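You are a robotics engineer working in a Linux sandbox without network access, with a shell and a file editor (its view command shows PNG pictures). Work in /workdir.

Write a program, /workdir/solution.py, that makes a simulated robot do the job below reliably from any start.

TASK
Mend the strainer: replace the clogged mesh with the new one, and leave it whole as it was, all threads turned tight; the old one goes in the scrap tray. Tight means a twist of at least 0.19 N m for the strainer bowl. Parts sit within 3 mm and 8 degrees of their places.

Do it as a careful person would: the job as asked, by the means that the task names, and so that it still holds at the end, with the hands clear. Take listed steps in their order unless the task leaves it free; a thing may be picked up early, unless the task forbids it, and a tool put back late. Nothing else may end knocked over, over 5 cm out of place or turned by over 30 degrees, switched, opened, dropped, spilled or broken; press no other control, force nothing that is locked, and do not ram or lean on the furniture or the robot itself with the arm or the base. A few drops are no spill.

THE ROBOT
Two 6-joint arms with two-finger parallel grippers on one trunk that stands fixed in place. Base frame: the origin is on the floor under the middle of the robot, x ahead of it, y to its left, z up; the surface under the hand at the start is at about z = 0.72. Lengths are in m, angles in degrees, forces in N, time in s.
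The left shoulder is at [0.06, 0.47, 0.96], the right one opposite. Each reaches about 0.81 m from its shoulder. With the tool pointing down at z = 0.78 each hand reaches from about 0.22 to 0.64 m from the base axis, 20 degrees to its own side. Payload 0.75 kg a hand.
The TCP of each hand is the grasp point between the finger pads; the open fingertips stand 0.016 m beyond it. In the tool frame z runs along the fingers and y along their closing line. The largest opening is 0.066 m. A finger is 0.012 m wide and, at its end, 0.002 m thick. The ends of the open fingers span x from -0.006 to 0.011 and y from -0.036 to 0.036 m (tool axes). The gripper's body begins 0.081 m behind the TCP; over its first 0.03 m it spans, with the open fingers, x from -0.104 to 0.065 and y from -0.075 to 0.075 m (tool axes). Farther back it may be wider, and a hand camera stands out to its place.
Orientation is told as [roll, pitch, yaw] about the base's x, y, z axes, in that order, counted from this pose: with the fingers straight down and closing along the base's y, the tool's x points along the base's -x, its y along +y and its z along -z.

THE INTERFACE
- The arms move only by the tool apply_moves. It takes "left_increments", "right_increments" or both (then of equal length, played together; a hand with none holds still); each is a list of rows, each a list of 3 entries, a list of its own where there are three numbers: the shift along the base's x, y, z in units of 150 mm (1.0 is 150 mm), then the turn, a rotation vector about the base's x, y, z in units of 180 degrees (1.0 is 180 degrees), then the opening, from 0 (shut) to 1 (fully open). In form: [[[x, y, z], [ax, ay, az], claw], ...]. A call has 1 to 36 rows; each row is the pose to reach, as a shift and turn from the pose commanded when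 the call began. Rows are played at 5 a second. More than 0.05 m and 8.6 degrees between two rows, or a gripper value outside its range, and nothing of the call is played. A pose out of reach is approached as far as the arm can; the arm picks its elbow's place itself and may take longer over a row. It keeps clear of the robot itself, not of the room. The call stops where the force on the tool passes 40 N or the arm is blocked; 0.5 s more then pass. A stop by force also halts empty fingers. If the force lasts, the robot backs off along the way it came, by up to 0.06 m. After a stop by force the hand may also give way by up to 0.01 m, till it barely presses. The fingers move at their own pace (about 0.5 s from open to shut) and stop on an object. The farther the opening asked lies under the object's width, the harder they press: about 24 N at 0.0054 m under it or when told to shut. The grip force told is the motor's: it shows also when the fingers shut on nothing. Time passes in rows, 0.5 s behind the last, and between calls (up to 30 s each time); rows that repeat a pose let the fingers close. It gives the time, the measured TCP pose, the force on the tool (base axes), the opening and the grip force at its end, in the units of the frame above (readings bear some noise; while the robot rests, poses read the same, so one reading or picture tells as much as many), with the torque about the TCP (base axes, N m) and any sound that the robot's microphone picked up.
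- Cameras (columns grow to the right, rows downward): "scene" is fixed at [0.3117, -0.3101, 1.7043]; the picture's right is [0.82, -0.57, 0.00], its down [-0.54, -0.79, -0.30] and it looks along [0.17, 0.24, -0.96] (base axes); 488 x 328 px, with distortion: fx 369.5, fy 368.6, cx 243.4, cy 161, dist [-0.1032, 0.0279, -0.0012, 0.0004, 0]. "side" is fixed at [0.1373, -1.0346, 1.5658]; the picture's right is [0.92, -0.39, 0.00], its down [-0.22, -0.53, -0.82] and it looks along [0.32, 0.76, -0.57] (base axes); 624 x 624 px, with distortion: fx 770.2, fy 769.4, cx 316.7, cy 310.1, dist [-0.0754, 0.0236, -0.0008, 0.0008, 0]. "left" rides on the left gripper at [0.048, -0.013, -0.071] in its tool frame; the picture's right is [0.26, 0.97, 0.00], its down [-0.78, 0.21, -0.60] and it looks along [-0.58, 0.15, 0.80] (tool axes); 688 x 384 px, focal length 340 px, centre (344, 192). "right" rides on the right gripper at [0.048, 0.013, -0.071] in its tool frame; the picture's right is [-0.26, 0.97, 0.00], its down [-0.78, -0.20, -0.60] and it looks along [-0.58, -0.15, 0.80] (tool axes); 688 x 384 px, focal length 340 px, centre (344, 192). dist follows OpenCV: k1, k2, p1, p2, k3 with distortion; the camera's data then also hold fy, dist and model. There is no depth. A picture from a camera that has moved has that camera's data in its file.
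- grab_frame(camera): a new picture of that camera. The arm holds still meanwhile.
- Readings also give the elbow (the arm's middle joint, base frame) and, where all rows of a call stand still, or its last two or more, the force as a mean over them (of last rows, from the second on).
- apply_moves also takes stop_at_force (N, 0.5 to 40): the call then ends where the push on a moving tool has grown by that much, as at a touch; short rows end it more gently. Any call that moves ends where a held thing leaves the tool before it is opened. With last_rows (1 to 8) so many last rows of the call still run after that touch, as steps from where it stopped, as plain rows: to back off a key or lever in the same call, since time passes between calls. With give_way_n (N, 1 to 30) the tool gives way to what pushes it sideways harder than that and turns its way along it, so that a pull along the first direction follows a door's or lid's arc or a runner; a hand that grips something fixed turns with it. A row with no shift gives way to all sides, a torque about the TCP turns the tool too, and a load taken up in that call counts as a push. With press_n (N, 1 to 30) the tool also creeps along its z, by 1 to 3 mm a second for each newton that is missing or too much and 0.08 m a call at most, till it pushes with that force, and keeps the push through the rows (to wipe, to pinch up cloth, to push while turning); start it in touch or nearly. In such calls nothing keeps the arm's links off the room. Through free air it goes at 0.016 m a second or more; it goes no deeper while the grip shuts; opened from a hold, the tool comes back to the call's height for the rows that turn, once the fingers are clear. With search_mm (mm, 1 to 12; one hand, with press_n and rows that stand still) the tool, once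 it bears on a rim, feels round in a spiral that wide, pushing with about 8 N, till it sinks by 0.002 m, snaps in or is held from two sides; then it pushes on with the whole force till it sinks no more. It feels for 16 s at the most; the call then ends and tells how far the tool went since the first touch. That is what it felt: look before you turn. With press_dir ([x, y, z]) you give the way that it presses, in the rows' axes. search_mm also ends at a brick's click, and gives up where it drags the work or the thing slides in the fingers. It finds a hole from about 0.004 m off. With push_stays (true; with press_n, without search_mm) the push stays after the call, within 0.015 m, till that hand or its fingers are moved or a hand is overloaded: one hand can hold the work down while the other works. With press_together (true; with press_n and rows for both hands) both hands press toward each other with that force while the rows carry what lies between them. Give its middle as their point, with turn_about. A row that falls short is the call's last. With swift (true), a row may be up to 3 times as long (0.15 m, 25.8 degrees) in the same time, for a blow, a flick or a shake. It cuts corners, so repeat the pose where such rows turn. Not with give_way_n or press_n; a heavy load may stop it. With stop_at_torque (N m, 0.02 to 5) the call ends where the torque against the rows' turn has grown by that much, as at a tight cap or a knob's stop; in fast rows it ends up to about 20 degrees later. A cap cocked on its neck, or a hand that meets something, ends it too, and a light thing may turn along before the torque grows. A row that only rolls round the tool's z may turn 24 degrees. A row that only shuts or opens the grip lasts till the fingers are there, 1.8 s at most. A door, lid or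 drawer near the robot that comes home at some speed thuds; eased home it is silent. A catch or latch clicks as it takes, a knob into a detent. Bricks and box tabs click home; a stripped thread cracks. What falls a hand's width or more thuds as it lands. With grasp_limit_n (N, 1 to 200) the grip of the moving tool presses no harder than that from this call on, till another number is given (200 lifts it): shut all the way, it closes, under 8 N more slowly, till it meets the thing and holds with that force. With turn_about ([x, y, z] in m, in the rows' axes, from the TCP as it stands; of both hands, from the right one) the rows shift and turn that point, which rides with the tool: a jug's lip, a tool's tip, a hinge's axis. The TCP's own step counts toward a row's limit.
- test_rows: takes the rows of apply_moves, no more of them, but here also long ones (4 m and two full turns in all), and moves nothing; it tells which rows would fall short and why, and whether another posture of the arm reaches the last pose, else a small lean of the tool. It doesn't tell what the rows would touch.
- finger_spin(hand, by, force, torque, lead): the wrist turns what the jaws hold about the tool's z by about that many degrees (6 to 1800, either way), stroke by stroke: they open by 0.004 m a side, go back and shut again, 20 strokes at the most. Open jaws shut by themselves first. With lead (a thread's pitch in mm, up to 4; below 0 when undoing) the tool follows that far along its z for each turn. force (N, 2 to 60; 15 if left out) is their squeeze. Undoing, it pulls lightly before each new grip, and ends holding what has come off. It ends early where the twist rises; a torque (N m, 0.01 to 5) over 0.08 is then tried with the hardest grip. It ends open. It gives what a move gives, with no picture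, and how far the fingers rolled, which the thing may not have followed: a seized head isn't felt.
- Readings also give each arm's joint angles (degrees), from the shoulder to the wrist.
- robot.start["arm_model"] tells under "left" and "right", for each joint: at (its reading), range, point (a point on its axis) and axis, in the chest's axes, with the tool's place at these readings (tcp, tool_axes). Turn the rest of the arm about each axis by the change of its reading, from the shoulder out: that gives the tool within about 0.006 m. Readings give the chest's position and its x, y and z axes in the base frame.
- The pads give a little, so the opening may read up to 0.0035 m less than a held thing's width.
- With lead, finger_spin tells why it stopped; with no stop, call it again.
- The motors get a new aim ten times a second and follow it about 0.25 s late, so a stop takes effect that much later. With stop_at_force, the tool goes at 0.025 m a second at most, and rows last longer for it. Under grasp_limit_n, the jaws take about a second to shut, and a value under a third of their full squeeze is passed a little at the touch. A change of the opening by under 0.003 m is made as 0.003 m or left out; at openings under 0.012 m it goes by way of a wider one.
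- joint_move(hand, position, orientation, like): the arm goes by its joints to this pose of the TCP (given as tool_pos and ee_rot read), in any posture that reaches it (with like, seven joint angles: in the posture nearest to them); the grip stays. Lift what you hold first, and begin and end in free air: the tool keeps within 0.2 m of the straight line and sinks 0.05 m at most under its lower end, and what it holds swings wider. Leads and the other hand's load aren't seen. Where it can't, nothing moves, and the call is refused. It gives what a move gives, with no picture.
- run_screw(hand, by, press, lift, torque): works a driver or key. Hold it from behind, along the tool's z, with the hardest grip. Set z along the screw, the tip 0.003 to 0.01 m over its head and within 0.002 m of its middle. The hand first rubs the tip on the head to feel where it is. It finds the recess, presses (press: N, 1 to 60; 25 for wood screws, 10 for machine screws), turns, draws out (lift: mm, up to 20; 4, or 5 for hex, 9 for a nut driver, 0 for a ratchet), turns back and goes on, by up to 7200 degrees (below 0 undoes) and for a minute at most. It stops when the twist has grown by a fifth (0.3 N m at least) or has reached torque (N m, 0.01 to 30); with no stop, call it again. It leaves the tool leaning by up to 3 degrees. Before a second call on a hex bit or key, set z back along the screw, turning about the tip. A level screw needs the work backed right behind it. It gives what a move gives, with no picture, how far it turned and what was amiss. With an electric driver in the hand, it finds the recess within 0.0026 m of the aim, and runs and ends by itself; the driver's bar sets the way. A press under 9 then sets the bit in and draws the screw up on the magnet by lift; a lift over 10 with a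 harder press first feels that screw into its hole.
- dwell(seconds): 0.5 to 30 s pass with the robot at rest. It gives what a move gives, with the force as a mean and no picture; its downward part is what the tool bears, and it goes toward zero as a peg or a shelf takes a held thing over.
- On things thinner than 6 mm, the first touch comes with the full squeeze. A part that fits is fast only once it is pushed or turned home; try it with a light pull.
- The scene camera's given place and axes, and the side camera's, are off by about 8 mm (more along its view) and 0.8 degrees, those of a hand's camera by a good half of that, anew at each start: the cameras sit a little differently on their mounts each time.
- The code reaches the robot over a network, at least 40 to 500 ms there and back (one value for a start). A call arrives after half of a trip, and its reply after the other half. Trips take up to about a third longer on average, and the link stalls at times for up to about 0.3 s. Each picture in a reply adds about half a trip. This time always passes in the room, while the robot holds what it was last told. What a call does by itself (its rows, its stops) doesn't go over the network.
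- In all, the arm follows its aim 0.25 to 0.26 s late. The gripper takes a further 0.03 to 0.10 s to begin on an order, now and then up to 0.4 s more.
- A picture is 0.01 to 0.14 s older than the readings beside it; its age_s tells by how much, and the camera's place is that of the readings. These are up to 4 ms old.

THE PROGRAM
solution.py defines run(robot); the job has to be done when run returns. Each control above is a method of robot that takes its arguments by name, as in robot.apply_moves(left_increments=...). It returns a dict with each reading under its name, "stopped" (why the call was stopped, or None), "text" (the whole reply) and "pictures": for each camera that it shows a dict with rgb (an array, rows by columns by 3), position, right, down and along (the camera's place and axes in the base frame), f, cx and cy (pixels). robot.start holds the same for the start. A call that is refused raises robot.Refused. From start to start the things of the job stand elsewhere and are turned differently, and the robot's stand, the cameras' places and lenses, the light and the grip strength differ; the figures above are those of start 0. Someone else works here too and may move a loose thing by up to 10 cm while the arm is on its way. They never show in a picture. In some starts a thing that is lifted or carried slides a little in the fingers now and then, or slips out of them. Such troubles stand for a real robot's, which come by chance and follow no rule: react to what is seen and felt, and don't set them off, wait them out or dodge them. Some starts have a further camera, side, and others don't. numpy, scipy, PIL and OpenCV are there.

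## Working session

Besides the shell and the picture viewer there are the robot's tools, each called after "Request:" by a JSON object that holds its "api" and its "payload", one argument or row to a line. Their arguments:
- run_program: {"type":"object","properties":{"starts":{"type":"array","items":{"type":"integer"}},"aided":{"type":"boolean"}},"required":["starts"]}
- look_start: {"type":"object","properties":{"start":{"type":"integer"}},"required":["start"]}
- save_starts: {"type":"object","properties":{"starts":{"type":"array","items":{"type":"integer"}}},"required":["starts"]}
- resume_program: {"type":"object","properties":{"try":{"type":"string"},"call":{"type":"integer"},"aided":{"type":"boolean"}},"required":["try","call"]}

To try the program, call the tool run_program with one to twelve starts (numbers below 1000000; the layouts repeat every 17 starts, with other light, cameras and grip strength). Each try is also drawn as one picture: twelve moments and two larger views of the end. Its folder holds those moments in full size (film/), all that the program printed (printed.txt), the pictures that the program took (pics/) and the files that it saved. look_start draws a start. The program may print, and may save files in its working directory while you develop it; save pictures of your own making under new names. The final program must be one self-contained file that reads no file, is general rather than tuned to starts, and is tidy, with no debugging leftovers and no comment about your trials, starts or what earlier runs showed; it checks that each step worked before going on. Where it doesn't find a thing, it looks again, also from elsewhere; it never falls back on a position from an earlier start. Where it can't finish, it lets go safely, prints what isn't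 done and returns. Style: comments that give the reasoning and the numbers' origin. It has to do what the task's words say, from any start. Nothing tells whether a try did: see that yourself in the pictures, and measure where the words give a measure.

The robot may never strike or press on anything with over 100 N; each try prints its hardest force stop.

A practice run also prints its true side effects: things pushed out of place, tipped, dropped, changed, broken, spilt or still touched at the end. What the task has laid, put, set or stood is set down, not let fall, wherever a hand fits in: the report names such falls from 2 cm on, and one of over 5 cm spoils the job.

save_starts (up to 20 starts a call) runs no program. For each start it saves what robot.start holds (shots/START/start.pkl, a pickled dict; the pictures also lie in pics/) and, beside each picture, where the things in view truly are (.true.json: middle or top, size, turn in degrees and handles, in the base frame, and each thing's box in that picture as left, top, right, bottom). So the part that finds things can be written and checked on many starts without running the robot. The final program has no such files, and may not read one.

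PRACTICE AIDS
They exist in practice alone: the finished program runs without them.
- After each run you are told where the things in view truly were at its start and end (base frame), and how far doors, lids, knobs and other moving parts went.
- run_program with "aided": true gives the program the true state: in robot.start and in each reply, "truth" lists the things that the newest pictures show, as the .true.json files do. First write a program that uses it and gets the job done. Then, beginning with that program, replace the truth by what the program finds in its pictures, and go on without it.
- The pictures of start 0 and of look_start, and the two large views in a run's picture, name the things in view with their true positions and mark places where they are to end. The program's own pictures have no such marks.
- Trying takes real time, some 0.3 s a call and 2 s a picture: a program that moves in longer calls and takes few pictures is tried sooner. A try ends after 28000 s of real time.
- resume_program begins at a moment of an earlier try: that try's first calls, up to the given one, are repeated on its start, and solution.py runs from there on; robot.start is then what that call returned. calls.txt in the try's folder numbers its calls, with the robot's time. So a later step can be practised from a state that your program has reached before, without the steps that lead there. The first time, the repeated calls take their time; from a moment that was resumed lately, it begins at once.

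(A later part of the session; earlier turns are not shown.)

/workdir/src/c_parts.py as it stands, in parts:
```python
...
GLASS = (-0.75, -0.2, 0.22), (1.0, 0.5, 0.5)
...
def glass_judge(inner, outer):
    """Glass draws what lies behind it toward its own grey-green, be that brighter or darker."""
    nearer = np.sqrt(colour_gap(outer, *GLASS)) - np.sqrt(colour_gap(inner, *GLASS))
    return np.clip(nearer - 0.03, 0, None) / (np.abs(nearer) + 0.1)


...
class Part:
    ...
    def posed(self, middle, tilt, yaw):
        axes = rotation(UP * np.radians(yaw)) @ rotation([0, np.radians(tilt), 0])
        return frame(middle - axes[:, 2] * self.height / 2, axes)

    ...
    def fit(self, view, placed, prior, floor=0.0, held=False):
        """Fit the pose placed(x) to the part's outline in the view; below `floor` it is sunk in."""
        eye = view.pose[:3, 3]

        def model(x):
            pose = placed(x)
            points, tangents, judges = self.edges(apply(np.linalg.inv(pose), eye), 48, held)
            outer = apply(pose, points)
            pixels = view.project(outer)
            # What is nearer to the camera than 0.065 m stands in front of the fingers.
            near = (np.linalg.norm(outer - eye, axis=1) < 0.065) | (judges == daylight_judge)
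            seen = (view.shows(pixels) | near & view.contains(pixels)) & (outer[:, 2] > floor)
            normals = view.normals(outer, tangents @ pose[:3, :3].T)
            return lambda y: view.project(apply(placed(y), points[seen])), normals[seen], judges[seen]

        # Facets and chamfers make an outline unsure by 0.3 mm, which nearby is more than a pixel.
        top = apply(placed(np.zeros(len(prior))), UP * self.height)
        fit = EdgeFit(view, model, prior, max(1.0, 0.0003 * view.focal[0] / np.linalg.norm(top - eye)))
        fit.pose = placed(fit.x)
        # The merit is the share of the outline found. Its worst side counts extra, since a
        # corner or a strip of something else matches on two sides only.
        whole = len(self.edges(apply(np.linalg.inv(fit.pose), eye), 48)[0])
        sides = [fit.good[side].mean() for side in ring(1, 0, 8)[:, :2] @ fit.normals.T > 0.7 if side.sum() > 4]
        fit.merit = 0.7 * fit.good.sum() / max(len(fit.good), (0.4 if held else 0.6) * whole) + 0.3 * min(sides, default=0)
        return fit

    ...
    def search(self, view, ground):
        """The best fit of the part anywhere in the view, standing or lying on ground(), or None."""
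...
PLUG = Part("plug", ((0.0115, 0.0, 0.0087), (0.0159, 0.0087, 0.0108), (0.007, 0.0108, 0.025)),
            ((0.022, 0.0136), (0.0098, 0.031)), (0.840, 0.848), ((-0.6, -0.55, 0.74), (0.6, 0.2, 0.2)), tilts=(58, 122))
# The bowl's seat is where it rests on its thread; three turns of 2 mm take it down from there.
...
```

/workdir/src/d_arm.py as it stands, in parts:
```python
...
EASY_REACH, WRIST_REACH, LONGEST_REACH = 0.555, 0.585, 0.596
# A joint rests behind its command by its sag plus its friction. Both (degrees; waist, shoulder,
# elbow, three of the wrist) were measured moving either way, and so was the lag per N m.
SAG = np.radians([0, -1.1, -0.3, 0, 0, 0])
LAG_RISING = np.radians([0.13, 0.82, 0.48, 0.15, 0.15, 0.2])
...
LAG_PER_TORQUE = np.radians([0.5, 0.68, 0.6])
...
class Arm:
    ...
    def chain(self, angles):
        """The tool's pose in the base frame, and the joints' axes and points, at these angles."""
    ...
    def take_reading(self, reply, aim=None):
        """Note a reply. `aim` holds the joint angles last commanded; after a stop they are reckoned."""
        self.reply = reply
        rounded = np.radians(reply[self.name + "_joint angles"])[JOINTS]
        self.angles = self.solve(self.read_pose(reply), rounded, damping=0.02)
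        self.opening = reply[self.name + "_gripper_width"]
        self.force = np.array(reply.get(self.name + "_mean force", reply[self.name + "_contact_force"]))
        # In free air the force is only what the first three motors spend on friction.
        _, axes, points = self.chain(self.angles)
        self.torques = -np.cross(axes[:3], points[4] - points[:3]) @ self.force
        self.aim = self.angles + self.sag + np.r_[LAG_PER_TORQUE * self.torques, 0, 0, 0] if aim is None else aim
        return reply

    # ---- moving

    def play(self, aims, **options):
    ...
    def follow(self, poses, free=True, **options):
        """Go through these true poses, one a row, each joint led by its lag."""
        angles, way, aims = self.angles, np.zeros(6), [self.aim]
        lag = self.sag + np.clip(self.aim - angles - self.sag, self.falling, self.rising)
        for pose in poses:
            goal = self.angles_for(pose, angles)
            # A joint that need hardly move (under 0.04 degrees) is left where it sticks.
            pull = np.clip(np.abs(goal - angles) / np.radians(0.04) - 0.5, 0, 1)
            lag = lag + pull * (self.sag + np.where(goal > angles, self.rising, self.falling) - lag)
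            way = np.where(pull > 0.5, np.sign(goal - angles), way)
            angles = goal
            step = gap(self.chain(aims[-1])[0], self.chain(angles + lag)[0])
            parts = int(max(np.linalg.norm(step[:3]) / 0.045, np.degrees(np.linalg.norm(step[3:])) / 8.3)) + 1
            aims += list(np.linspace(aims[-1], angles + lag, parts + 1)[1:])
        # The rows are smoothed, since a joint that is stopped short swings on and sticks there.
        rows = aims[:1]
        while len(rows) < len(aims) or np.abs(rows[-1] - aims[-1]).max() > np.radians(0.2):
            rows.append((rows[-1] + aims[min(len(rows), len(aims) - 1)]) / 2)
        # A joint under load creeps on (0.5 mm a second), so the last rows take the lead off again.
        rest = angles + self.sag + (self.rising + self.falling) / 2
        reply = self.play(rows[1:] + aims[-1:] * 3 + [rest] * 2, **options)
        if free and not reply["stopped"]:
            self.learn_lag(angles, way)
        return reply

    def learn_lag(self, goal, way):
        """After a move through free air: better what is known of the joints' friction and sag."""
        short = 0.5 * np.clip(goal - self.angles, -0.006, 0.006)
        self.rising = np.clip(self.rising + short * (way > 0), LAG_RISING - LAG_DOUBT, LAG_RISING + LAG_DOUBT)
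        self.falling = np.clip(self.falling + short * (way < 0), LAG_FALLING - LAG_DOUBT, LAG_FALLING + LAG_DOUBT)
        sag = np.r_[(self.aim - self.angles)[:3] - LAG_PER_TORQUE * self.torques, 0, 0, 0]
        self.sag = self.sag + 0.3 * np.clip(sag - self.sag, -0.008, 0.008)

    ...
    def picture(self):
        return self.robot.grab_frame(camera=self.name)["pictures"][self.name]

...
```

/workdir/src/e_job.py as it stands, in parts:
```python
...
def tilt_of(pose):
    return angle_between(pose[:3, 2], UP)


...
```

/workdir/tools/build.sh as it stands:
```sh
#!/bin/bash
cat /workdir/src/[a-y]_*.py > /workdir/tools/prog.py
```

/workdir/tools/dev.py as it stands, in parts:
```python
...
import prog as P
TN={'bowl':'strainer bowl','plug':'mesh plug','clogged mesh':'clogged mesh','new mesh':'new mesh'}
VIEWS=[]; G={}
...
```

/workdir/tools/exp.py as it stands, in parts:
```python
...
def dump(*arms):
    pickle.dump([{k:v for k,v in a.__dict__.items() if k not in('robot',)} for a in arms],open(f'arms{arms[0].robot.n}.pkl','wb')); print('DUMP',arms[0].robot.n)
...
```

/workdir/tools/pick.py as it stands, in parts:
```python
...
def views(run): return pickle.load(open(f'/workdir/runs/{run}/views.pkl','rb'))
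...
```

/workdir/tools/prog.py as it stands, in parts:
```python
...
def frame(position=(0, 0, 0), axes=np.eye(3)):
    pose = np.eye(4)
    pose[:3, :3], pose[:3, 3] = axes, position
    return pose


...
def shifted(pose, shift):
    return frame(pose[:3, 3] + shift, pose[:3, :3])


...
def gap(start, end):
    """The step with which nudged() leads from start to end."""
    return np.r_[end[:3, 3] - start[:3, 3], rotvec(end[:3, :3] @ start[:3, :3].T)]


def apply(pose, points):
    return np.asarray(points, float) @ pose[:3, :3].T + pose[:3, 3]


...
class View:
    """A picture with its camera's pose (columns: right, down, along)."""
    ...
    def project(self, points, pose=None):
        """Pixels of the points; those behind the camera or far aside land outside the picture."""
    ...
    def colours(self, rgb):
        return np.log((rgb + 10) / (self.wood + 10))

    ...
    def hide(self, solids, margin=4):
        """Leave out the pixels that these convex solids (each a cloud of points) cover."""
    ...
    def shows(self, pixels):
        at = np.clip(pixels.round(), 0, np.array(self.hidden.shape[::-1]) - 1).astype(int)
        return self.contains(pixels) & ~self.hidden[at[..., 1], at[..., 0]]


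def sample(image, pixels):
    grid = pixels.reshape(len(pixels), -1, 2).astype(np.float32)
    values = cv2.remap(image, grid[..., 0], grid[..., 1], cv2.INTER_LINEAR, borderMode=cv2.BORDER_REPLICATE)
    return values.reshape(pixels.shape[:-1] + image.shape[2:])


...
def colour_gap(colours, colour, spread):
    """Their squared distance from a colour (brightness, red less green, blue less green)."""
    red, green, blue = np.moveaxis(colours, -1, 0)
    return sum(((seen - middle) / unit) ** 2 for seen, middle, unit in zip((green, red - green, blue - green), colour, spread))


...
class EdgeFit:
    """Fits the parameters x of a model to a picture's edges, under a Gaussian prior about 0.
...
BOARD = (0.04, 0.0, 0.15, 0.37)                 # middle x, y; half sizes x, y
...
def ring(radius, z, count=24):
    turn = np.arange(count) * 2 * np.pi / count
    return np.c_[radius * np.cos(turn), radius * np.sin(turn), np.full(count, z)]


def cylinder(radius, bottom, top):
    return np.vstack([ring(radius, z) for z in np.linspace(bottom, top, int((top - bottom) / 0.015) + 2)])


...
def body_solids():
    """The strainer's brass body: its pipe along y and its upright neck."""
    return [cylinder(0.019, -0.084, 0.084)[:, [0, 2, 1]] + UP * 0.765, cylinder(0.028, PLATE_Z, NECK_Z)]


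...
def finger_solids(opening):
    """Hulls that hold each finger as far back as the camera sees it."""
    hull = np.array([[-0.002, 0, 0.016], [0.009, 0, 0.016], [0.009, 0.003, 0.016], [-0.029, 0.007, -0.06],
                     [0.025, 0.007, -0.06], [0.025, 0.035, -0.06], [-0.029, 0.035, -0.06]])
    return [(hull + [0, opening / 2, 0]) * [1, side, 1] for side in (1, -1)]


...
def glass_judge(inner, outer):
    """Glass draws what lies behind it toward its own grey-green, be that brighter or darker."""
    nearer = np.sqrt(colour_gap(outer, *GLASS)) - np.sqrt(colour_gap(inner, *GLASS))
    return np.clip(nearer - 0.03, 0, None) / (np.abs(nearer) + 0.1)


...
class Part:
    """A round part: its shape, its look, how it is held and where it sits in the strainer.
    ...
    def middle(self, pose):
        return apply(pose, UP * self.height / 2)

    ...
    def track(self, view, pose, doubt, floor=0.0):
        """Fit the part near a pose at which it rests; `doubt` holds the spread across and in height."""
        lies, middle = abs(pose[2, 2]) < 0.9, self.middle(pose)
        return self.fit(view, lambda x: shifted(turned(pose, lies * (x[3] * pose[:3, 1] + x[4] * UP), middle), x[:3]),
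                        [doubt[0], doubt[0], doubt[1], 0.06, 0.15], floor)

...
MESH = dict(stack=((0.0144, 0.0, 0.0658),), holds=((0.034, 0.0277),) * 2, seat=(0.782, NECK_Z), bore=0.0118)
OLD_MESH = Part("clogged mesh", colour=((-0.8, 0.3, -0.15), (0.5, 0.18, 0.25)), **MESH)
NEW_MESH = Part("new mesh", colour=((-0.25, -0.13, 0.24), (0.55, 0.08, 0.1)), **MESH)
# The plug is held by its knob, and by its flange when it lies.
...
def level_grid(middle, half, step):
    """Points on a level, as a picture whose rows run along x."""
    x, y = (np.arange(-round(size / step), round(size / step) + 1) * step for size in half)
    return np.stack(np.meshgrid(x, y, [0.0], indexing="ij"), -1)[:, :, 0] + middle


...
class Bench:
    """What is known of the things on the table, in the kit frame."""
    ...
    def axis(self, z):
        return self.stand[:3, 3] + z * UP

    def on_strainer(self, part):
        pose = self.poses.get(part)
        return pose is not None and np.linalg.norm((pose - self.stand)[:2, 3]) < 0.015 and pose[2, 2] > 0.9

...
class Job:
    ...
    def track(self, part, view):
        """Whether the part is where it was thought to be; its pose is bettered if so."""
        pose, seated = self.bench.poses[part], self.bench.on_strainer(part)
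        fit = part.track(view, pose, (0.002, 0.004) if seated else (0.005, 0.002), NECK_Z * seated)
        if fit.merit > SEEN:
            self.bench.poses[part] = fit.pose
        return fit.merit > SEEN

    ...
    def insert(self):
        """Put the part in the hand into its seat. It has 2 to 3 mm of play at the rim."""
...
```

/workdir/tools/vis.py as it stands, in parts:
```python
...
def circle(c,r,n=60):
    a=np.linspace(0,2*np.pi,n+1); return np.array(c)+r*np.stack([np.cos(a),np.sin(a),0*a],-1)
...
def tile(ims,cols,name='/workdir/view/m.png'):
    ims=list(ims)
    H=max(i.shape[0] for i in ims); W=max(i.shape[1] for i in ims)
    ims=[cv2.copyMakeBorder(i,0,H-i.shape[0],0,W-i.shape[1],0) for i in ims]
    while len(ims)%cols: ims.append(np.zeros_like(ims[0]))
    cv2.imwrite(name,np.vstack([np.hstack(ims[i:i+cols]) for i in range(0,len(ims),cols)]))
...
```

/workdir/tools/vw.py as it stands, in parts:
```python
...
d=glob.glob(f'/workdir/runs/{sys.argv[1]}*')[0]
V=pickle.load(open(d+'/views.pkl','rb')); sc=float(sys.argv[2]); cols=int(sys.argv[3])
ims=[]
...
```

View /workdir/view/m.png

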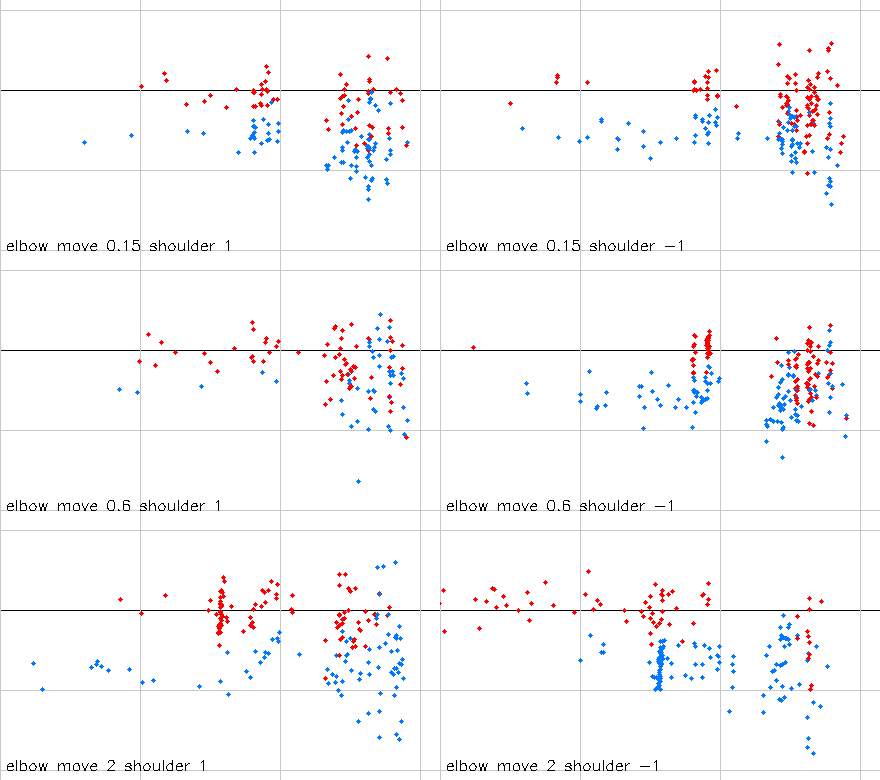

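```bash
cd /workdir; python3 - <<'E'
p='src/d_arm.py'; s=open(p).read()
s=s.replace("""# A joint rests behind its command by its sag plus its friction. Both (degrees; waist, shoulder,
# elbow, three of the wrist) were measured moving either way, and so was the lag per N m.""","""# A joint rests behind its command by its sag plus its friction. Both (degrees; waist, shoulder,
# elbow, three of the wrist) were measured moving either way, with the hand 0.5 m out, and so
# was the lag per N m.""")
s=s.replace("""        self.aim = self.angles + self.sag + np.r_[LAG_PER_TORQUE * self.torques, 0, 0, 0] if aim is None else aim
        return reply

    # ---- moving
""","""        reckoned = self.angles + self.sag * self.burden(self.angles) + np.r_[LAG_PER_TORQUE * self.torques, 0, 0, 0]
        self.aim = reckoned if aim is None else aim
        return reply

    # ---- moving

    def burden(self, angles):
        \"\"\"Factors on the joints' sag and friction: the shoulder's grow with the hand's lever.\"\"\"
        lever = np.linalg.norm((self.chain(angles)[0][:3, 3] - self.joint_points[1])[:2])
        return np.array([1, max(lever, 0.1) / 0.5, 1, 1, 1, 1])
""")
s=s.replace("""        lag = self.sag + np.clip(self.aim - angles - self.sag, self.falling, self.rising)
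""","""        lag = self.sag + np.clip((self.aim - angles) / self.burden(angles) - self.sag, self.falling, self.rising)
""")
s=s.replace("""            angles = goal
            step = gap(self.chain(aims[-1])[0], self.chain(angles + lag)[0])
            parts = int(max(np.linalg.norm(step[:3]) / 0.045, np.degrees(np.linalg.norm(step[3:])) / 8.3)) + 1
            aims += list(np.linspace(aims[-1], angles + lag, parts + 1)[1:])
""","""            angles, aim = goal, goal + lag * self.burden(goal)
            step = gap(self.chain(aims[-1])[0], self.chain(aim)[0])
            parts = int(max(np.linalg.norm(step[:3]) / 0.045, np.degrees(np.linalg.norm(step[3:])) / 8.3)) + 1
            aims += list(np.linspace(aims[-1], aim, parts + 1)[1:])
""")
s=s.replace("""        rest = angles + self.sag + (self.rising + self.falling) / 2
""","""        rest = angles + (self.sag + (self.rising + self.falling) / 2) * self.burden(angles)
""")
s=s.replace("""        sag = np.r_[(self.aim - self.angles)[:3] - LAG_PER_TORQUE * self.torques, 0, 0, 0]
""","""        sag = np.r_[(self.aim - self.angles)[:3] - LAG_PER_TORQUE * self.torques, 0, 0, 0] / self.burden(goal)
""")
open(p,'w').write(s)
E
tools/build.sh
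cat > tools/pv.py <<'E'
# load recorded views as program objects
import sys,glob,pickle,numpy as np,cv2
sys.path.insert(0,'/workdir/tools')
import prog as P
PARTS={p.name:p for p in (P.BOWL,P.PLUG,P.OLD_MESH,P.NEW_MESH)}
TN={'bowl':'strainer bowl','plug':'mesh plug','clogged mesh':'clogged mesh','new mesh':'new mesh'}
def load(pat):
    for d in sorted(glob.glob('/workdir/runs/%s*'%pat)):
        for i,v in enumerate(pickle.load(open(d+'/views.pkl','rb'))): v['id']=d.split('/')[-1]+'#%d'%i; yield v
def view(v):
    pic=dict(v['picture']); pic['rgb']=cv2.imdecode(pic['rgb'],1)
    w=P.View(pic,v['pose'],v['wood']); w.hide([P.apply(v['tool'],f) for f in P.finger_solids(v['opening'])]); return w
def bench(v):
    b=P.Bench(); b.stand=v['stand']; b.tray=v['tray']; b.poses={PARTS[n]:p for n,p in v['poses'].items()}; return b
def true(v,n):
    t=v['truth'].get(TN[n]); return (np.array(t['centre'])-v['S'],t['tilt']) if t else (None,None)
def show(w,fit,txt,sc=1,crop=None):
    im=cv2.resize(np.ascontiguousarray(w.picture['rgb'][:,:,::-1]),None,fx=sc,fy=sc,interpolation=cv2.INTER_CUBIC)
    if getattr(fit,'debug',None) is not None:
        for p,q in zip(*fit.debug): cv2.circle(im,tuple(((p+.5)*sc).astype(int)),1,(0,255,0) if q>.25 else (0,0,255),-1)
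        if crop:
            c=np.clip((fit.debug[0].mean(0)*sc).astype(int),crop,np.array(im.shape[1::-1])-crop); im=im[c[1]-crop:c[1]+crop,c[0]-crop:c[0]+crop].copy()
    cv2.putText(im,txt,(3,14),0,.45,(0,255,255),1); return im
E
cat > /tmp/m1.py <<'E'
import sys; sys.path.insert(0,'/workdir/tools')
from pv import *
import collections
R=collections.defaultdict(list); N=collections.defaultdict(list); rng=np.random.default_rng(0)
for v in load(sys.argv[1]):
    if v['tag'] in('take','bring','insert'): continue
    w=view(v); b=bench(v)
    for part,pose in b.poses.items():
        c,t=true(v,part.name)
        if c is None or np.linalg.norm(part.middle(pose)-c)>.008: continue
        seated=b.on_strainer(part)
        if seated and any(b.on_strainer(o) and b.poses[o][2,3]+o.height>pose[2,3]+part.height for o in b.poses): continue
        if w.shows(w.project(P.apply(pose,part.cloud))).mean()<.7 or v['tag']=='turn_bowl' and v['tool'][2,3]<.88: continue
        doubt=(0.002,0.004) if seated else (0.005,0.002)
        fit=part.track(w,pose,doubt,P.NECK_Z*seated); near=np.linalg.norm(w.pose[:3,3]-c)<.2
        R[part.name,near].append((fit.merit,v['id'],np.linalg.norm(part.middle(fit.pose)-c)*1e3))
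        if not seated:
            for k in range(3):
                a=rng.uniform(0,7); q=P.shifted(pose,rng.uniform(1.3*part.radius+.012,.07)*np.array([np.cos(a),np.sin(a),0]))
                if w.shows(w.project(P.apply(q,part.cloud))).mean()>.7: N[part.name,near].append((part.track(w,q,doubt).merit,v['id']))
    # absent on the strainer
    for part in PARTS.values():
        if not b.on_strainer(part) and part in b.poses and w.shows(w.project(b.axis(part.seat+part.height))):
            N[part.name+' seat',0].append((part.track(w,P.frame(b.axis(part.seat)),(0.002,0.004),P.NECK_Z).merit,v['id']))
for k in sorted(R): m=np.array([r[0] for r in R[k]]); print('pos',k,len(m),np.percentile(m,[0,5,25,50]).round(2),'err',np.percentile([r[2] for r in R[k]],[50,95,100]).round(1),[r[1][4:] for r in sorted(R[k])[:3]])
for k in sorted(N): m=np.array([r[0] for r in N[k]]); print('neg',k,len(m),np.percentile(m,[50,95,100]).round(2),[r[1][4:] for r in sorted(N[k])[-3:]])
E
python3 /tmp/m1.py '02[67]'
```

```text
pos ('bowl', np.False_) 25 [0.23 0.24 0.3  0.42] err [ 4.3 12.5 14.8] ['start138#26', 'start137#27', 'start145#34']
pos ('bowl', np.True_) 52 [0.34 0.38 0.51 0.58] err [2.4 3.4 4.3] ['start143#48', 'start143#21', 'start3#36']
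pos ('clogged mesh', np.False_) 11 [0.54 0.56 0.66 0.7 ] err [1.8 2.3 2.3] ['start136#65', 'start138#39', 'start145#158']
pos ('clogged mesh', np.True_) 32 [0.58 0.69 0.79 0.82] err [1.1 1.9 2.8] ['start146#30', 'start143#30', 'start3#46']
pos ('new mesh', np.False_) 17 [0.48 0.54 0.63 0.69] err [1.9 4.6 4.9] ['start136#29', 'start138#6', 'start137#39']
pos ('new mesh', np.True_) 14 [0.7  0.71 0.74 0.81] err [1.8 2.6 2.6] ['start3#48', 'start3#68', 'start136#59']
pos ('plug', np.False_) 31 [0.09 0.54 0.57 0.68] err [1.7 2.9 8.5] ['start138#38', 'start145#144', 'start145#67']
pos ('plug', np.True_) 24 [0.81 0.85 0.91 0.98] err [1.6 2.1 2.3] ['start143#46', 'start138#22', 'start138#45']
neg ('bowl', np.False_) 47 [0.1  0.23 0.24] ['start3#42', 'start145#38', 'start143#47']
neg ('bowl', np.True_) 19 [0.06 0.13 0.2 ] ['start138#21', 'start138#21', 'start136#33']
neg ('bowl seat', 0) 27 [0.15 0.28 0.29] ['start146#27', 'start136#34', 'start143#39']
neg ('clogged mesh', np.False_) 26 [0.04 0.15 0.18] ['start136#65', 'start138#39', 'start145#83']
neg ('clogged mesh', np.True_) 44 [0.04 0.1  0.11] ['start145#54', 'start3#46', 'start137#30']
neg ('clogged mesh seat', 0) 75 [0.   0.08 0.1 ] ['start146#44', 'start3#73', 'start138#37']
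neg ('new mesh', np.False_) 24 [0.04 0.08 0.16] ['start143#31', 'start143#2', 'start3#2']
neg ('new mesh', np.True_) 14 [0.03 0.08 0.09] ['start3#66', 'start137#33', 'start3#66']
neg ('new mesh seat', 0) 130 [0.09 0.14 0.17] ['start3#8', 'start3#14', 'start146#7']
neg ('plug', np.False_) 63 [0.   0.08 0.11] ['start145#128', 'start145#144', 'start145#143']
neg ('plug', np.True_) 14 [0.   0.05 0.06] ['start143#41', 'start136#37', 'start136#37']
neg ('plug seat', 0) 19 [0. 0. 0.] ['start146#27', 'start146#37', 'start146#38']
```

```bash
cd /workdir; cat > /tmp/m2.py <<'E'
import sys; sys.path.insert(0,'/workdir/tools')
from pv import *
import vis
out=[]
for v in load(sys.argv[1]):
    if v['tag'] in('take','bring','insert'): continue
    w=view(v); b=bench(v)
    for part,pose in b.poses.items():
        if part.name!=sys.argv[2]: continue
        c,t=true(v,part.name)
        if c is None or np.linalg.norm(part.middle(pose)-c)>.008: continue
        seated=b.on_strainer(part)
        if seated and any(b.on_strainer(o) and b.poses[o][2,3]+o.height>pose[2,3]+part.height for o in b.poses): continue
        if w.shows(w.project(P.apply(pose,part.cloud))).mean()<.7 or v['tag']=='turn_bowl' and v['tool'][2,3]<.88: continue
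        fit=part.track(w,pose,(0.002,0.004) if seated else (0.005,0.002),P.NECK_Z*seated)
        out.append((fit.merit,show(w,fit,f"{v['id'][9:]} {fit.merit:.2f}",float(sys.argv[3]),160)))
out.sort(key=lambda o:o[0]); vis.tile([o[1] for o in out[:24:2]],4)
E
python3 /tmp/m2.py '02[67]' bowl 1.4
```

```text
(no output)
```

View /workdir/view/m.png

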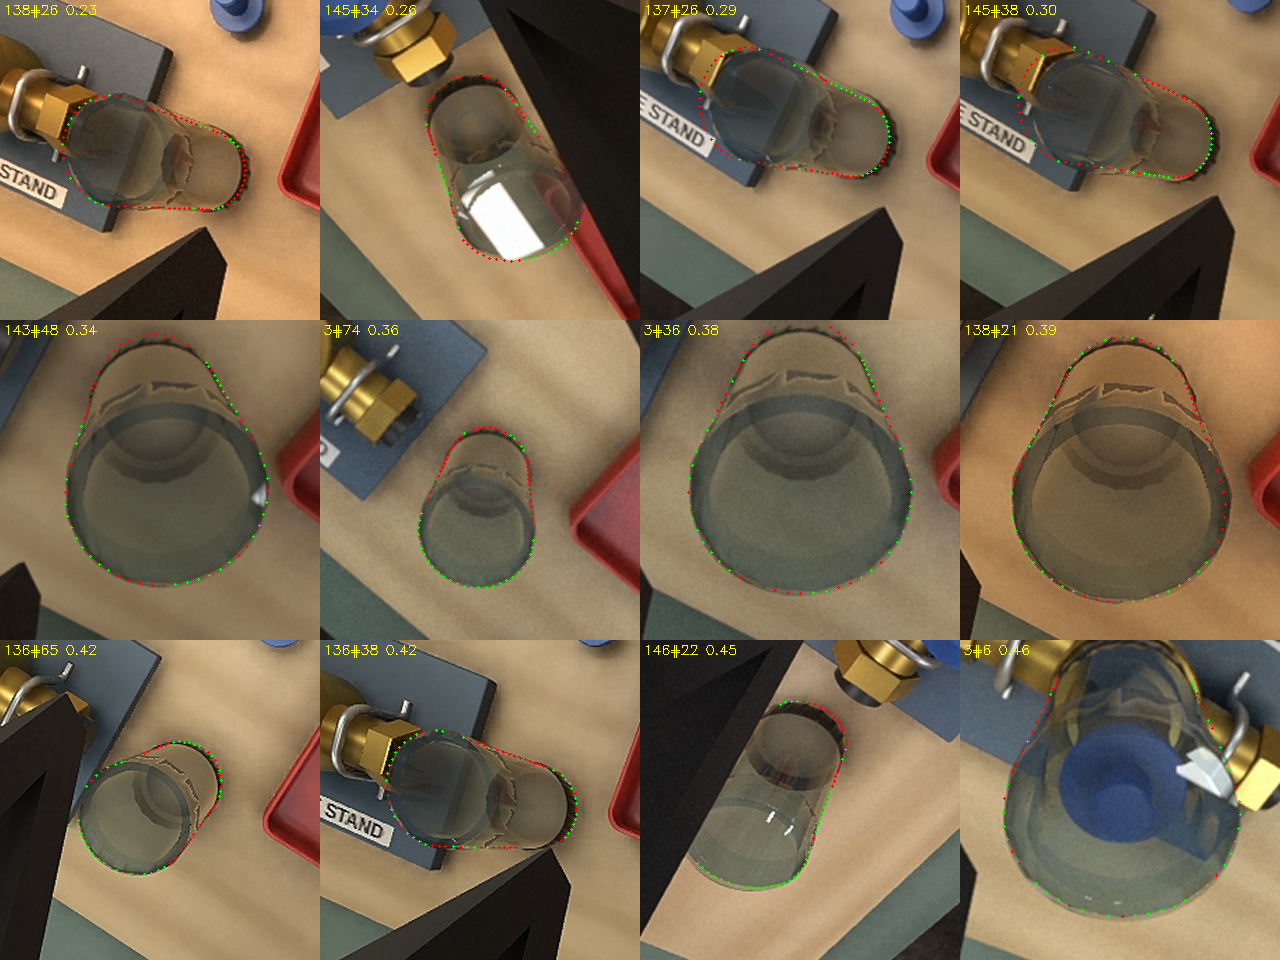

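```bash
cd /workdir; cat > /tmp/m3.py <<'E'
import sys; sys.path.insert(0,'/workdir/tools')
from pv import *
import collections,os
mode=sys.argv[2]; G=float(sys.argv[3])
src=open('/workdir/tools/prog.py').read()
cases=[]
rng=np.random.default_rng(0)
def collar(inner,outer):
    darker=np.clip((outer-inner).mean(-1)-0.1,0,None)
    return np.maximum(darker/(darker+0.25)*(inner[...,1]<-0.7),0)
def either(inner,outer): return np.maximum(collar(inner,outer),P.glass_judge(inner,outer))
oe=P.Part.edges
def edges(s,eye,count,held=False):
    p,t,j=oe(s,eye,count,held)
    if s is P.BOWL:
        if mode=='c': j=np.where(p[:,2]<.008,collar,j)
        if mode=='e': j=np.where(p[:,2]<.008,either,j)
        if mode=='a': j=np.full(len(j),either)
    return p,t,j
P.Part.edges=edges
oi=P.EdgeFit.__init__
def init(s,view,model,prior,grain=1.0): oi(s,view,model,prior,max(1,G*.0003*340/np.linalg.norm(CUR[0]-view.pose[:3,3])))
P.EdgeFit.__init__=init; CUR=[None]
R=collections.defaultdict(list); N=collections.defaultdict(list)
part=P.BOWL
def tr(w,q,*a): CUR[0]=P.apply(q,P.UP*part.height); return part.track(w,q,*a)
for v in load(sys.argv[1]):
    if v['tag'] in('take','bring','insert') or 'bowl' not in v['poses']: continue
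    w=view(v); b=bench(v); pose=b.poses[part]; c,t=true(v,'bowl')
    seated=b.on_strainer(part)
    if not seated and w.shows(w.project(b.axis(part.seat+part.height))): N['seat'].append((tr(w,P.frame(b.axis(part.seat)),(0.002,0.004),P.NECK_Z).merit,v['id']))
    if np.linalg.norm(part.middle(pose)-c)>.008: continue
    if w.shows(w.project(P.apply(pose,part.cloud))).mean()<.7 or v['tag']=='turn_bowl' and v['tool'][2,3]<.88: continue
    doubt=(0.002,0.004) if seated else (0.005,0.002)
    fit=tr(w,pose,doubt,P.NECK_Z*seated); near=bool(np.linalg.norm(w.pose[:3,3]-c)<.2)
    e=part.middle(fit.pose)-c
    R[near,bool(seated)].append((fit.merit,v['id'],np.linalg.norm(e[:2])*1e3,e[2]*1e3))
    if not seated:
        for k in range(6):
            a=rng.uniform(0,7); q=P.shifted(pose,rng.uniform(.03,.07)*np.array([np.cos(a),np.sin(a),0]))
            if w.shows(w.project(P.apply(q,part.cloud))).mean()>.7: N[str(near)].append((tr(w,q,doubt).merit,v['id']))
print(mode,G)
for k in sorted(R): m=np.array([r[0] for r in R[k]]); print(' pos near,seated',k,len(m),np.percentile(m,[0,5,25,50]).round(2),'xy',np.percentile([r[2] for r in R[k]],[50,100]).round(1),'z',np.percentile([r[3] for r in R[k]],[0,50,100]).round(1))
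print(' neg',*[(k,np.percentile([r[0] for r in N[k]],[50,95,100]).round(2)) for k in sorted(N)])
E
for a in "n 1" "n 1.7" "c 1.7" "e 1.7" "a 1.7" "e 2.5"; do python3 /tmp/m3.py '02[67]' $a; done
```

```text
n 1.0
 pos near,seated (False, False) 25 [0.23 0.24 0.3  0.42] xy [ 2.2 14.1] z [-8.9 -0.6  3.7]
 pos near,seated (True, False) 12 [0.34 0.34 0.39 0.76] xy [1.2 2.1] z [-1.6  0.8  1.3]
 pos near,seated (True, True) 40 [0.4  0.45 0.52 0.58] xy [2.6 4.1] z [-1.5 -0.8  0.7]
 neg ('False', array([0.09, 0.21, 0.28])) ('True', array([0.06, 0.22, 0.34])) ('seat', array([0.15, 0.27, 0.29]))
n 1.7
 pos near,seated (False, False) 25 [0.23 0.24 0.3  0.42] xy [ 2.2 14.1] z [-8.9 -0.6  3.7]
 pos near,seated (True, False) 12 [0.49 0.51 0.56 0.85] xy [1.1 2. ] z [0.1 0.9 1.2]
 pos near,seated (True, True) 40 [0.46 0.58 0.68 0.71] xy [2.6 3.4] z [-1.2 -0.8  0.5]
 neg ('False', array([0.09, 0.21, 0.28])) ('True', array([0.07, 0.25, 0.56])) ('seat', array([0.19, 0.27, 0.5 ]))
c 1.7
 pos near,seated (False, False) 25 [0.31 0.32 0.39 0.44] xy [1.2 3.3] z [-2.7 -0.6  3.4]
 pos near,seated (True, False) 12 [0.39 0.41 0.48 0.64] xy [1.2 2.1] z [0.1 1.  1.2]
 pos near,seated (True, True) 40 [0.46 0.58 0.68 0.71] xy [2.6 3.4] z [-1.2 -0.8  0.5]
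 neg ('False', array([0.08, 0.17, 0.67])) ('True', array([0.06, 0.21, 0.45])) ('seat', array([0.17, 0.26, 0.5 ]))
e 1.7
 pos near,seated (False, False) 25 [0.33 0.35 0.43 0.47] xy [1.2 3.3] z [-3.6 -0.5  3.7]
 pos near,seated (True, False) 12 [0.5  0.51 0.56 0.85] xy [1.1 1.8] z [0.1 0.8 1.2]
 pos near,seated (True, True) 40 [0.46 0.58 0.68 0.71] xy [2.6 3.4] z [-1.2 -0.8  0.5]
 neg ('False', array([0.1 , 0.21, 0.28])) ('True', array([0.07, 0.24, 0.56])) ('seat', array([0.17, 0.27, 0.5 ]))
a 1.7
 pos near,seated (False, False) 25 [0.36 0.38 0.41 0.47] xy [1.2 3.3] z [-3.  -0.9  3.6]
 pos near,seated (True, False) 12 [0.5  0.51 0.56 0.85] xy [1.1 1.8] z [0.1 0.8 1.2]
 pos near,seated (True, True) 40 [0.5  0.63 0.71 0.75] xy [2.6 3.4] z [-1.3 -0.8  0.5]
 neg ('False', array([0.1 , 0.23, 0.28])) ('True', array([0.08, 0.24, 0.56])) ('seat', array([0.19, 0.3 , 0.35]))
e 2.5
 pos near,seated (False, False) 25 [0.27 0.38 0.45 0.53] xy [1.3 3.9] z [-3.6 -0.9  3.1]
 pos near,seated (True, False) 12 [0.65 0.65 0.67 0.91] xy [1.2 2. ] z [0.  1.1 1.5]
 pos near,seated (True, True) 40 [0.49 0.59 0.7  0.77] xy [2.6 3.4] z [-1.4 -0.8  0.2]
 neg ('False', array([0.11, 0.25, 0.28])) ('True', array([0.09, 0.22, 0.35])) ('seat', array([0.2 , 0.28, 0.32]))
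```

```bash
cd /workdir; cat > /tmp/m4.py <<'E'
import sys; sys.path.insert(0,'/workdir/tools')
from pv import *
for r in ('025_start120','024','021'):
    try:
        v=next(load(r)); print(r,list(v), type(v['picture']['rgb']), v['picture']['rgb'].shape)
    except Exception as e: print(r,e)
import collections
print(collections.Counter(v['tag'] for v in load('025')))
# plug colours on its flange
C=[]
for v in load('02[67]'):
    if 'plug' not in v['poses']: continue
    w=view(v); b=bench(v); pose=b.poses[P.PLUG]
    if b.on_strainer(P.BOWL): continue
    c,t=true(v,'plug')
    if np.linalg.norm(P.PLUG.middle(pose)-c)>.004: continue
    px=w.project(P.apply(pose,P.ring(.012,.0108,8)))
    if not w.shows(px).all() or v['part']: continue
    col=np.median(w.colours(P.sample(w.image,px)),0); C.append((col[1],col[0]-col[1],col[2]-col[1]))
C=np.array(C); np.set_printoptions(precision=2,suppress=True); print(len(C)); print(C[np.argsort(C[:,2])][::3]); print(C[np.argsort(C[:,2])][:4])
E
python3 /tmp/m4.py
```

```text
025_start120 ['picture', 'pose', 'tool', 'tag', 'opening', 'truth', 'mount', 'stand', 'hand', 'id'] <class 'numpy.ndarray'> (384, 688, 3)
024 ['picture', 'pose', 'tool', 'tag', 'opening', 'truth', 'mount', 'stand', 'hand', 'id'] <class 'numpy.ndarray'> (384, 688, 3)
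021 ['picture', 'pose', 'tool', 'tag', 'opening', 'truth', 'mount', 'stand', 'hand', 'id'] <class 'numpy.ndarray'> (384, 688, 3)
Counter({'survey': 44, 'stroke strainer bowl': 22, 'over strainer bowl': 12, '': 8, 'scene start': 4, 'turned strainer bowl': 4, 'after strainer bowl': 4, 'far strainer bowl': 4, 'lifted strainer bowl': 4, 'dropped strainer bowl': 4, 'far mesh plug': 4, 'over mesh plug': 4, 'lifted mesh plug': 4, 'dropped mesh plug': 4, 'far clogged mesh': 4, 'over clogged mesh': 4, 'lifted clogged mesh': 4, 'dropped clogged mesh': 4, 'far new mesh': 4, 'over new mesh': 4, 'lifted new mesh': 4, 'dropped new mesh': 4, 'scene end': 4})
54
[[-0.13 -0.31  0.55]
 [-0.26 -0.33  0.61]
 [-0.28 -0.35  0.63]
 [-0.52 -0.42  0.68]
 [-0.54 -0.39  0.69]
 [-0.37 -0.47  0.71]
 [-0.44 -0.5   0.74]
 [-0.54 -0.53  0.74]
 [-0.47 -0.48  0.75]
 [-0.33 -0.57  0.75]
 [-0.56 -0.55  0.75]
 [-0.57 -0.54  0.76]
 [-0.55 -0.56  0.76]
 [-0.55 -0.56  0.76]
 [-0.55 -0.56  0.77]
 [-0.67 -0.56  0.78]
 [-0.63 -0.58  0.79]
 [-0.5  -0.57  0.81]]
[[-0.13 -0.31  0.55]
 [-0.17 -0.31  0.58]
 [-0.26 -0.35  0.6 ]
 [-0.26 -0.33  0.61]]
```

```bash
cd /workdir; python3 - <<'E'
p='src/c_parts.py'; s=open(p).read()
s=s.replace('''    """Glass draws what lies behind it toward its own grey-green, be that brighter or darker."""
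    nearer = np.sqrt(colour_gap(outer, *GLASS)) - np.sqrt(colour_gap(inner, *GLASS))
    return np.clip(nearer - 0.03, 0, None) / (np.abs(nearer) + 0.1)
''','''    """Glass draws what lies behind it toward its own grey-green; the bowl's collar is plainly dark."""
    nearer = np.sqrt(colour_gap(outer, *GLASS)) - np.sqrt(colour_gap(inner, *GLASS))
    darker = np.clip((outer - inner).mean(-1) - 0.1, 0, None) * (inner[..., 1] < -0.7)
    return np.maximum(np.clip(nearer - 0.03, 0, None) / (np.abs(nearer) + 0.1), darker / (darker + 0.25))
''')
s=s.replace('''        # Facets and chamfers make an outline unsure by 0.3 mm, which nearby is more than a pixel.
''','''        # Facets and chamfers make an outline unsure by 1/45 of its radius, nearby more than a pixel.
''').replace("max(1.0, 0.0003 * view.focal[0]","max(1.0, self.radius / 45 * view.focal[0]")
s=s.replace("((-0.6, -0.55, 0.74), (0.6, 0.2, 0.2))","((-0.45, -0.47, 0.68), (0.6, 0.23, 0.2))")
open(p,'w').write(s)
E
tools/build.sh
cat >> tools/pv.py <<'E'
def upgrade(v):
    """older recordings: fill in what the newer ones hold"""
    if 'wood' in v: return v
    T=v['truth']; v['S']=(np.array(T['strainer kit board']['centre'])-[.04,0,0])*[1,1,0]
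    v['picture']=dict(v['picture']); w=P.View(v['picture'],v['pose']); w.hide([P.apply(v['tool'],f) for f in P.finger_solids(v['opening'])])
    px=w.project(P.level_grid(np.r_[P.BOARD[:2],P.BOARD_Z],P.BOARD[2:],.01)); rgb=P.sample(w.image,px)[w.shows(px)]; rgb=rgb[P.colour_gap(w.colours(rgb),*P.WOOD)<6]
    v['wood']=np.median(rgb,0) if len(rgb)>30 else w.wood; v['picture']['rgb']=cv2.imencode('.png',v['picture']['rgb'])[1]
    v['stand']=np.eye(4); v['tray']=P.frame([.07,-.25,0]); v['poses']={}; v['part']=None; return v
E
cat > /tmp/s1.py <<'E'
import sys; sys.path.insert(0,'/workdir/tools')
from pv import *
cv2.setNumThreads(1)
out=[]; k=0
for v in load(sys.argv[1]):
    if v['tag']!='survey': continue
    k+=1
    if k%int(sys.argv[3]): continue
    v=upgrade(v); w=view(v); b=bench(v)
    for n,part in PARTS.items():
        if n not in sys.argv[4]: continue
        c,t=true(v,n)
        w.hide([P.apply(v['tool'],f) for f in P.finger_solids(v['opening'])]); vis=0
        if c is not None and np.hypot(*c[:2])>.02: vis=w.shows(w.project(c+.015*np.vstack([np.eye(3),-np.eye(3)]))).mean()
        others=[P.apply(o.posed(true(v,m)[0],0,0),o.cloud) for m,o in PARTS.items() if m!=n and true(v,m)[0] is not None and true(v,m)[1]<20]
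        w.hide([P.apply(v['tool'],f) for f in P.finger_solids(v['opening'])]+[P.apply(b.stand,s) for s in P.body_solids()]+others+[P.cylinder(.017 if n!='bowl' else .026,P.NECK_Z,.865 if n!='bowl' else .885)])
        fit=part.search(w,b.ground)
        if fit is None: continue
        e=np.linalg.norm(part.middle(fit.pose)-c) if c is not None else 1
        out.append((n,v['id'],vis,fit.merit,e,t,P.tilt_of(fit.pose),show(w,fit,f"{v['id'][9:]} {n[:5]} {fit.merit:.2f}",1.3,110)))
pickle.dump(out,open(sys.argv[2],'wb'))
E
cat > /tmp/s2.py <<'E'
import sys,pickle,numpy as np; sys.path.insert(0,'/workdir/tools'); import vis
O=sum((pickle.load(open(f,'rb')) for f in sys.argv[1:]),[]); ims=[]
for n in sorted({o[0] for o in O}):
    o=[x for x in O if x[0]==n]; tp=[x for x in o if x[4]<.02]; fp=sorted([x for x in o if x[4]>=.02],key=lambda x:-x[3])
    print(n,'TP',' '.join('%.2f%s%s'%(x[3],'L'*(x[5]>20),'!'*(abs(x[5]-x[6])>20 and not(n.endswith('mesh') and abs(180-x[5]-x[6])<20))) for x in sorted(tp,key=lambda x:x[3]) if x[2]>.8),'| missed',sum(x[2]>.8 for x in fp),'| FP',' '.join('%.2f'%x[3] for x in fp[:8]))
    ims+=[x[-1] for x in fp[:3]]+[x[-1] for x in sorted(tp,key=lambda x:x[3]) if x[2]>.8][:3]
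vis.tile(ims,6)
E
export OMP_NUM_THREADS=1; time (python3 /tmp/s1.py 025 /tmp/a.pkl 1 'bowl plug clogged mesh new mesh' & python3 /tmp/s1.py '02[67]' /tmp/b.pkl 2 'bowl plug clogged mesh new mesh'; wait); python3 /tmp/s2.py /tmp/a.pkl /tmp/b.pkl
```

```text
real	6m36.054s
user	12m18.343s
sys	0m3.877s
Traceback (most recent call last):
  File "/tmp/s2.py", line 5, in <module>
    print(n,'TP',' '.join('%.2f%s%s'%(x[3],'L'*(x[5]>20),'!'*(abs(x[5]-x[6])>20 and not(n.endswith('mesh') and abs(180-x[5]-x[6])<20))) for x in sorted(tp,key=lambda x:x[3]) if x[2]>.8),'| missed',sum(x[2]>.8 for x in fp),'| FP',' '.join('%.2f'%x[3] for x in fp[:8]))
                 ~~~~~~~~^^^^^^^^^^^^^^^^^^^^^^^^^^^^^^^^^^^^^^^^^^^^^^^^^^^^^^^^^^^^^^^^^^^^^^^^^^^^^^^^^^^^^^^^^^^^^^^^^^^^^^^^^^^^^^^^^^^^^^^^^^^^^^^^^^^^^^^^^^^^^^^^^^^^^^^^^^^^^^^^
  File "/tmp/s2.py", line 5, in <genexpr>
    print(n,'TP',' '.join('%.2f%s%s'%(x[3],'L'*(x[5]>20),'!'*(abs(x[5]-x[6])>20 and not(n.endswith('mesh') and abs(180-x[5]-x[6])<20))) for x in sorted(tp,key=lambda x:x[3]) if x[2]>.8),'| missed',sum(x[2]>.8 for x in fp),'| FP',' '.join('%.2f'%x[3] for x in fp[:8]))
                                                         ~~~^^~~~~~~~~~~~~~~~~~~~~~~~~~~~~~~~~~~~~~~~~~~~~~~~~~~~~~~~~~~~~~~~~~~~~~~~~
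TypeError: can't multiply sequence by non-int of type 'numpy.bool'
```

```bash
cd /workdir; sed -i "s/'L'\*(x\[5\]>20)/'L'*int(x[5]>20)/; s/'!'\*(abs/'!'*int(abs/" /tmp/s2.py; python3 /tmp/s2.py /tmp/a.pkl /tmp/b.pkl
```

```text
bowl TP 0.57 0.57 0.58 0.61 0.63L 0.64L 0.65L 0.66L 0.67 0.68 0.69L 0.69 0.71 0.74L 0.76L 0.78L 0.78L 0.81L 0.83L 0.84L 0.85L 0.86L 0.86L | missed 4 | FP 0.70 0.69 0.69 0.68 0.68 0.68 0.67 0.67
clogged mesh TP 0.63 0.64 0.65L 0.65 0.76 0.78 0.79 0.79 0.81 | missed 1 | FP 0.62 0.53 0.51 0.46 0.44 0.44 0.43 0.42
new mesh TP 0.54 0.59 0.66 0.67 0.69 0.70 0.72 0.73 0.73 0.74 0.74 0.75 0.78 0.80 0.80 0.80 0.81 0.81 0.81 0.81 0.84 0.85L 0.85 0.86 0.88 0.88 0.89L 0.94 0.95 0.95L 0.97L 1.00 | missed 0 | FP 0.78 0.78 0.73 0.72 0.71 0.71 0.69 0.69
plug TP 0.82L 0.86L 0.91L 0.96L 0.97 0.98L 0.98 0.99L 1.00 1.00 1.00 1.00 1.00! 1.00! 1.00 | missed 5 | FP 0.28 0.26 0.26 0.25 0.22 0.21 0.21 0.19
```

View /workdir/view/m.png

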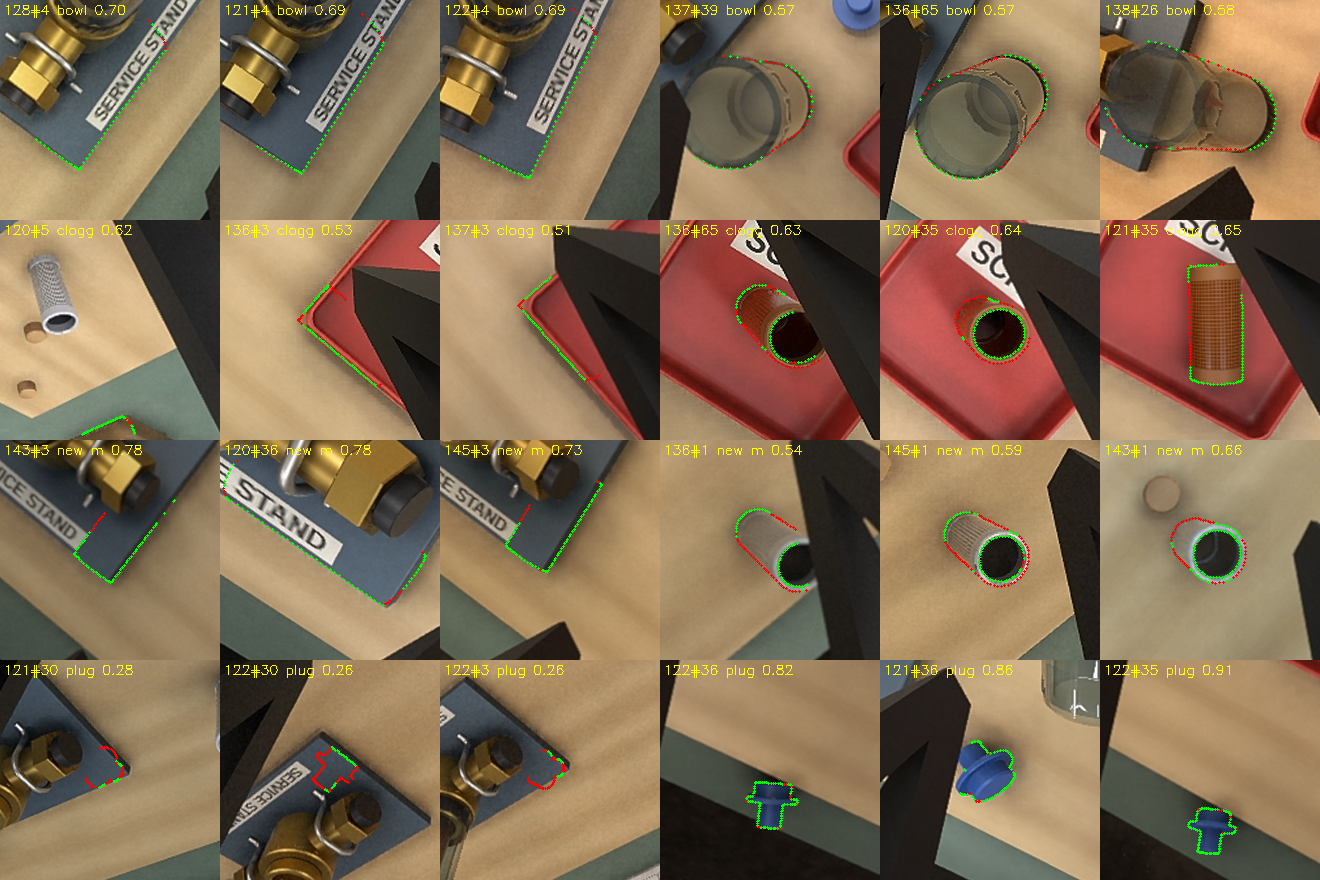

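```bash
cd /workdir; cat > /tmp/s3.py <<'E'
import sys,pickle,numpy as np; sys.path.insert(0,'/workdir/tools'); import vis,pv,cv2
O=sum((pickle.load(open(f,'rb')) for f in sys.argv[1:]),[]); want={}
for x in O:
    if x[2]>.8 and (x[4]>=.02 or x[0]=='plug' and abs(x[5]-x[6])>20): print(x[0],x[1],'merit %.2f err %.3f true tilt %.0f fit %.0f'%x[3:7]); want.setdefault(x[1],[]).append(x[0])
ims=[]
for v in pv.load('02[567]'):
    if v['id'] in want:
        v=pv.upgrade(v); w=pv.view(v)
        for n in want[v['id']]:
            c,t=pv.true(v,n); p=np.clip(w.project(c).astype(int),100,[588,284]); im=np.ascontiguousarray(w.picture['rgb'][p[1]-100:p[1]+100,p[0]-100:p[0]+100,::-1])
            cv2.putText(im,v['id'][9:]+' '+n[:5],(3,14),0,.45,(0,255,255),1); ims.append(im); print(v['id'],n,c.round(3))
vis.tile(ims,6)
E
python3 /tmp/s3.py /tmp/a.pkl /tmp/b.pkl
```

```text
plug 025_start120#31 merit 0.06 err 0.846 true tilt 0 fit 0
plug 025_start120#32 merit 0.05 err 0.847 true tilt 0 fit 122
plug 025_start120#35 merit 0.08 err 0.813 true tilt 0 fit 0
plug 025_start120#36 merit 0.05 err 0.820 true tilt 0 fit 58
plug 025_start120#37 merit 0.06 err 0.816 true tilt 0 fit 58
bowl 025_start121#37 merit 0.56 err 0.125 true tilt 90 fit 88
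bowl 025_start122#30 merit 0.57 err 0.338 true tilt 90 fit 89
clogged mesh 025_start122#30 merit 0.36 err 0.132 true tilt 90 fit 87
bowl 026_start3#42 merit 0.52 err 0.059 true tilt 0 fit 89
bowl 027_start137#31 merit 0.61 err 0.102 true tilt 0 fit 92
plug 027_start145#53 merit 1.00 err 0.005 true tilt 0 fit 57
plug 027_start145#113 merit 1.00 err 0.004 true tilt 0 fit 58
025_start120#31 plug [-0.348 -0.187  0.013]
025_start120#32 plug [-0.348 -0.187  0.013]
025_start120#35 plug [-0.348 -0.187  0.013]
025_start120#36 plug [-0.348 -0.187  0.013]
025_start120#37 plug [-0.348 -0.187  0.013]
025_start121#37 bowl [ 0.047 -0.145  0.757]
025_start122#30 bowl [ 0.039 -0.117  0.757]
025_start122#30 clogged mesh [ 0.096 -0.285  0.75 ]
026_start3#42 bowl [ 0.003 -0.13   0.776]
027_start137#31 bowl [ 0.003 -0.129  0.776]
027_start145#53 plug [ 0.099 -0.131  0.744]
027_start145#113 plug [ 0.099 -0.131  0.744]
```

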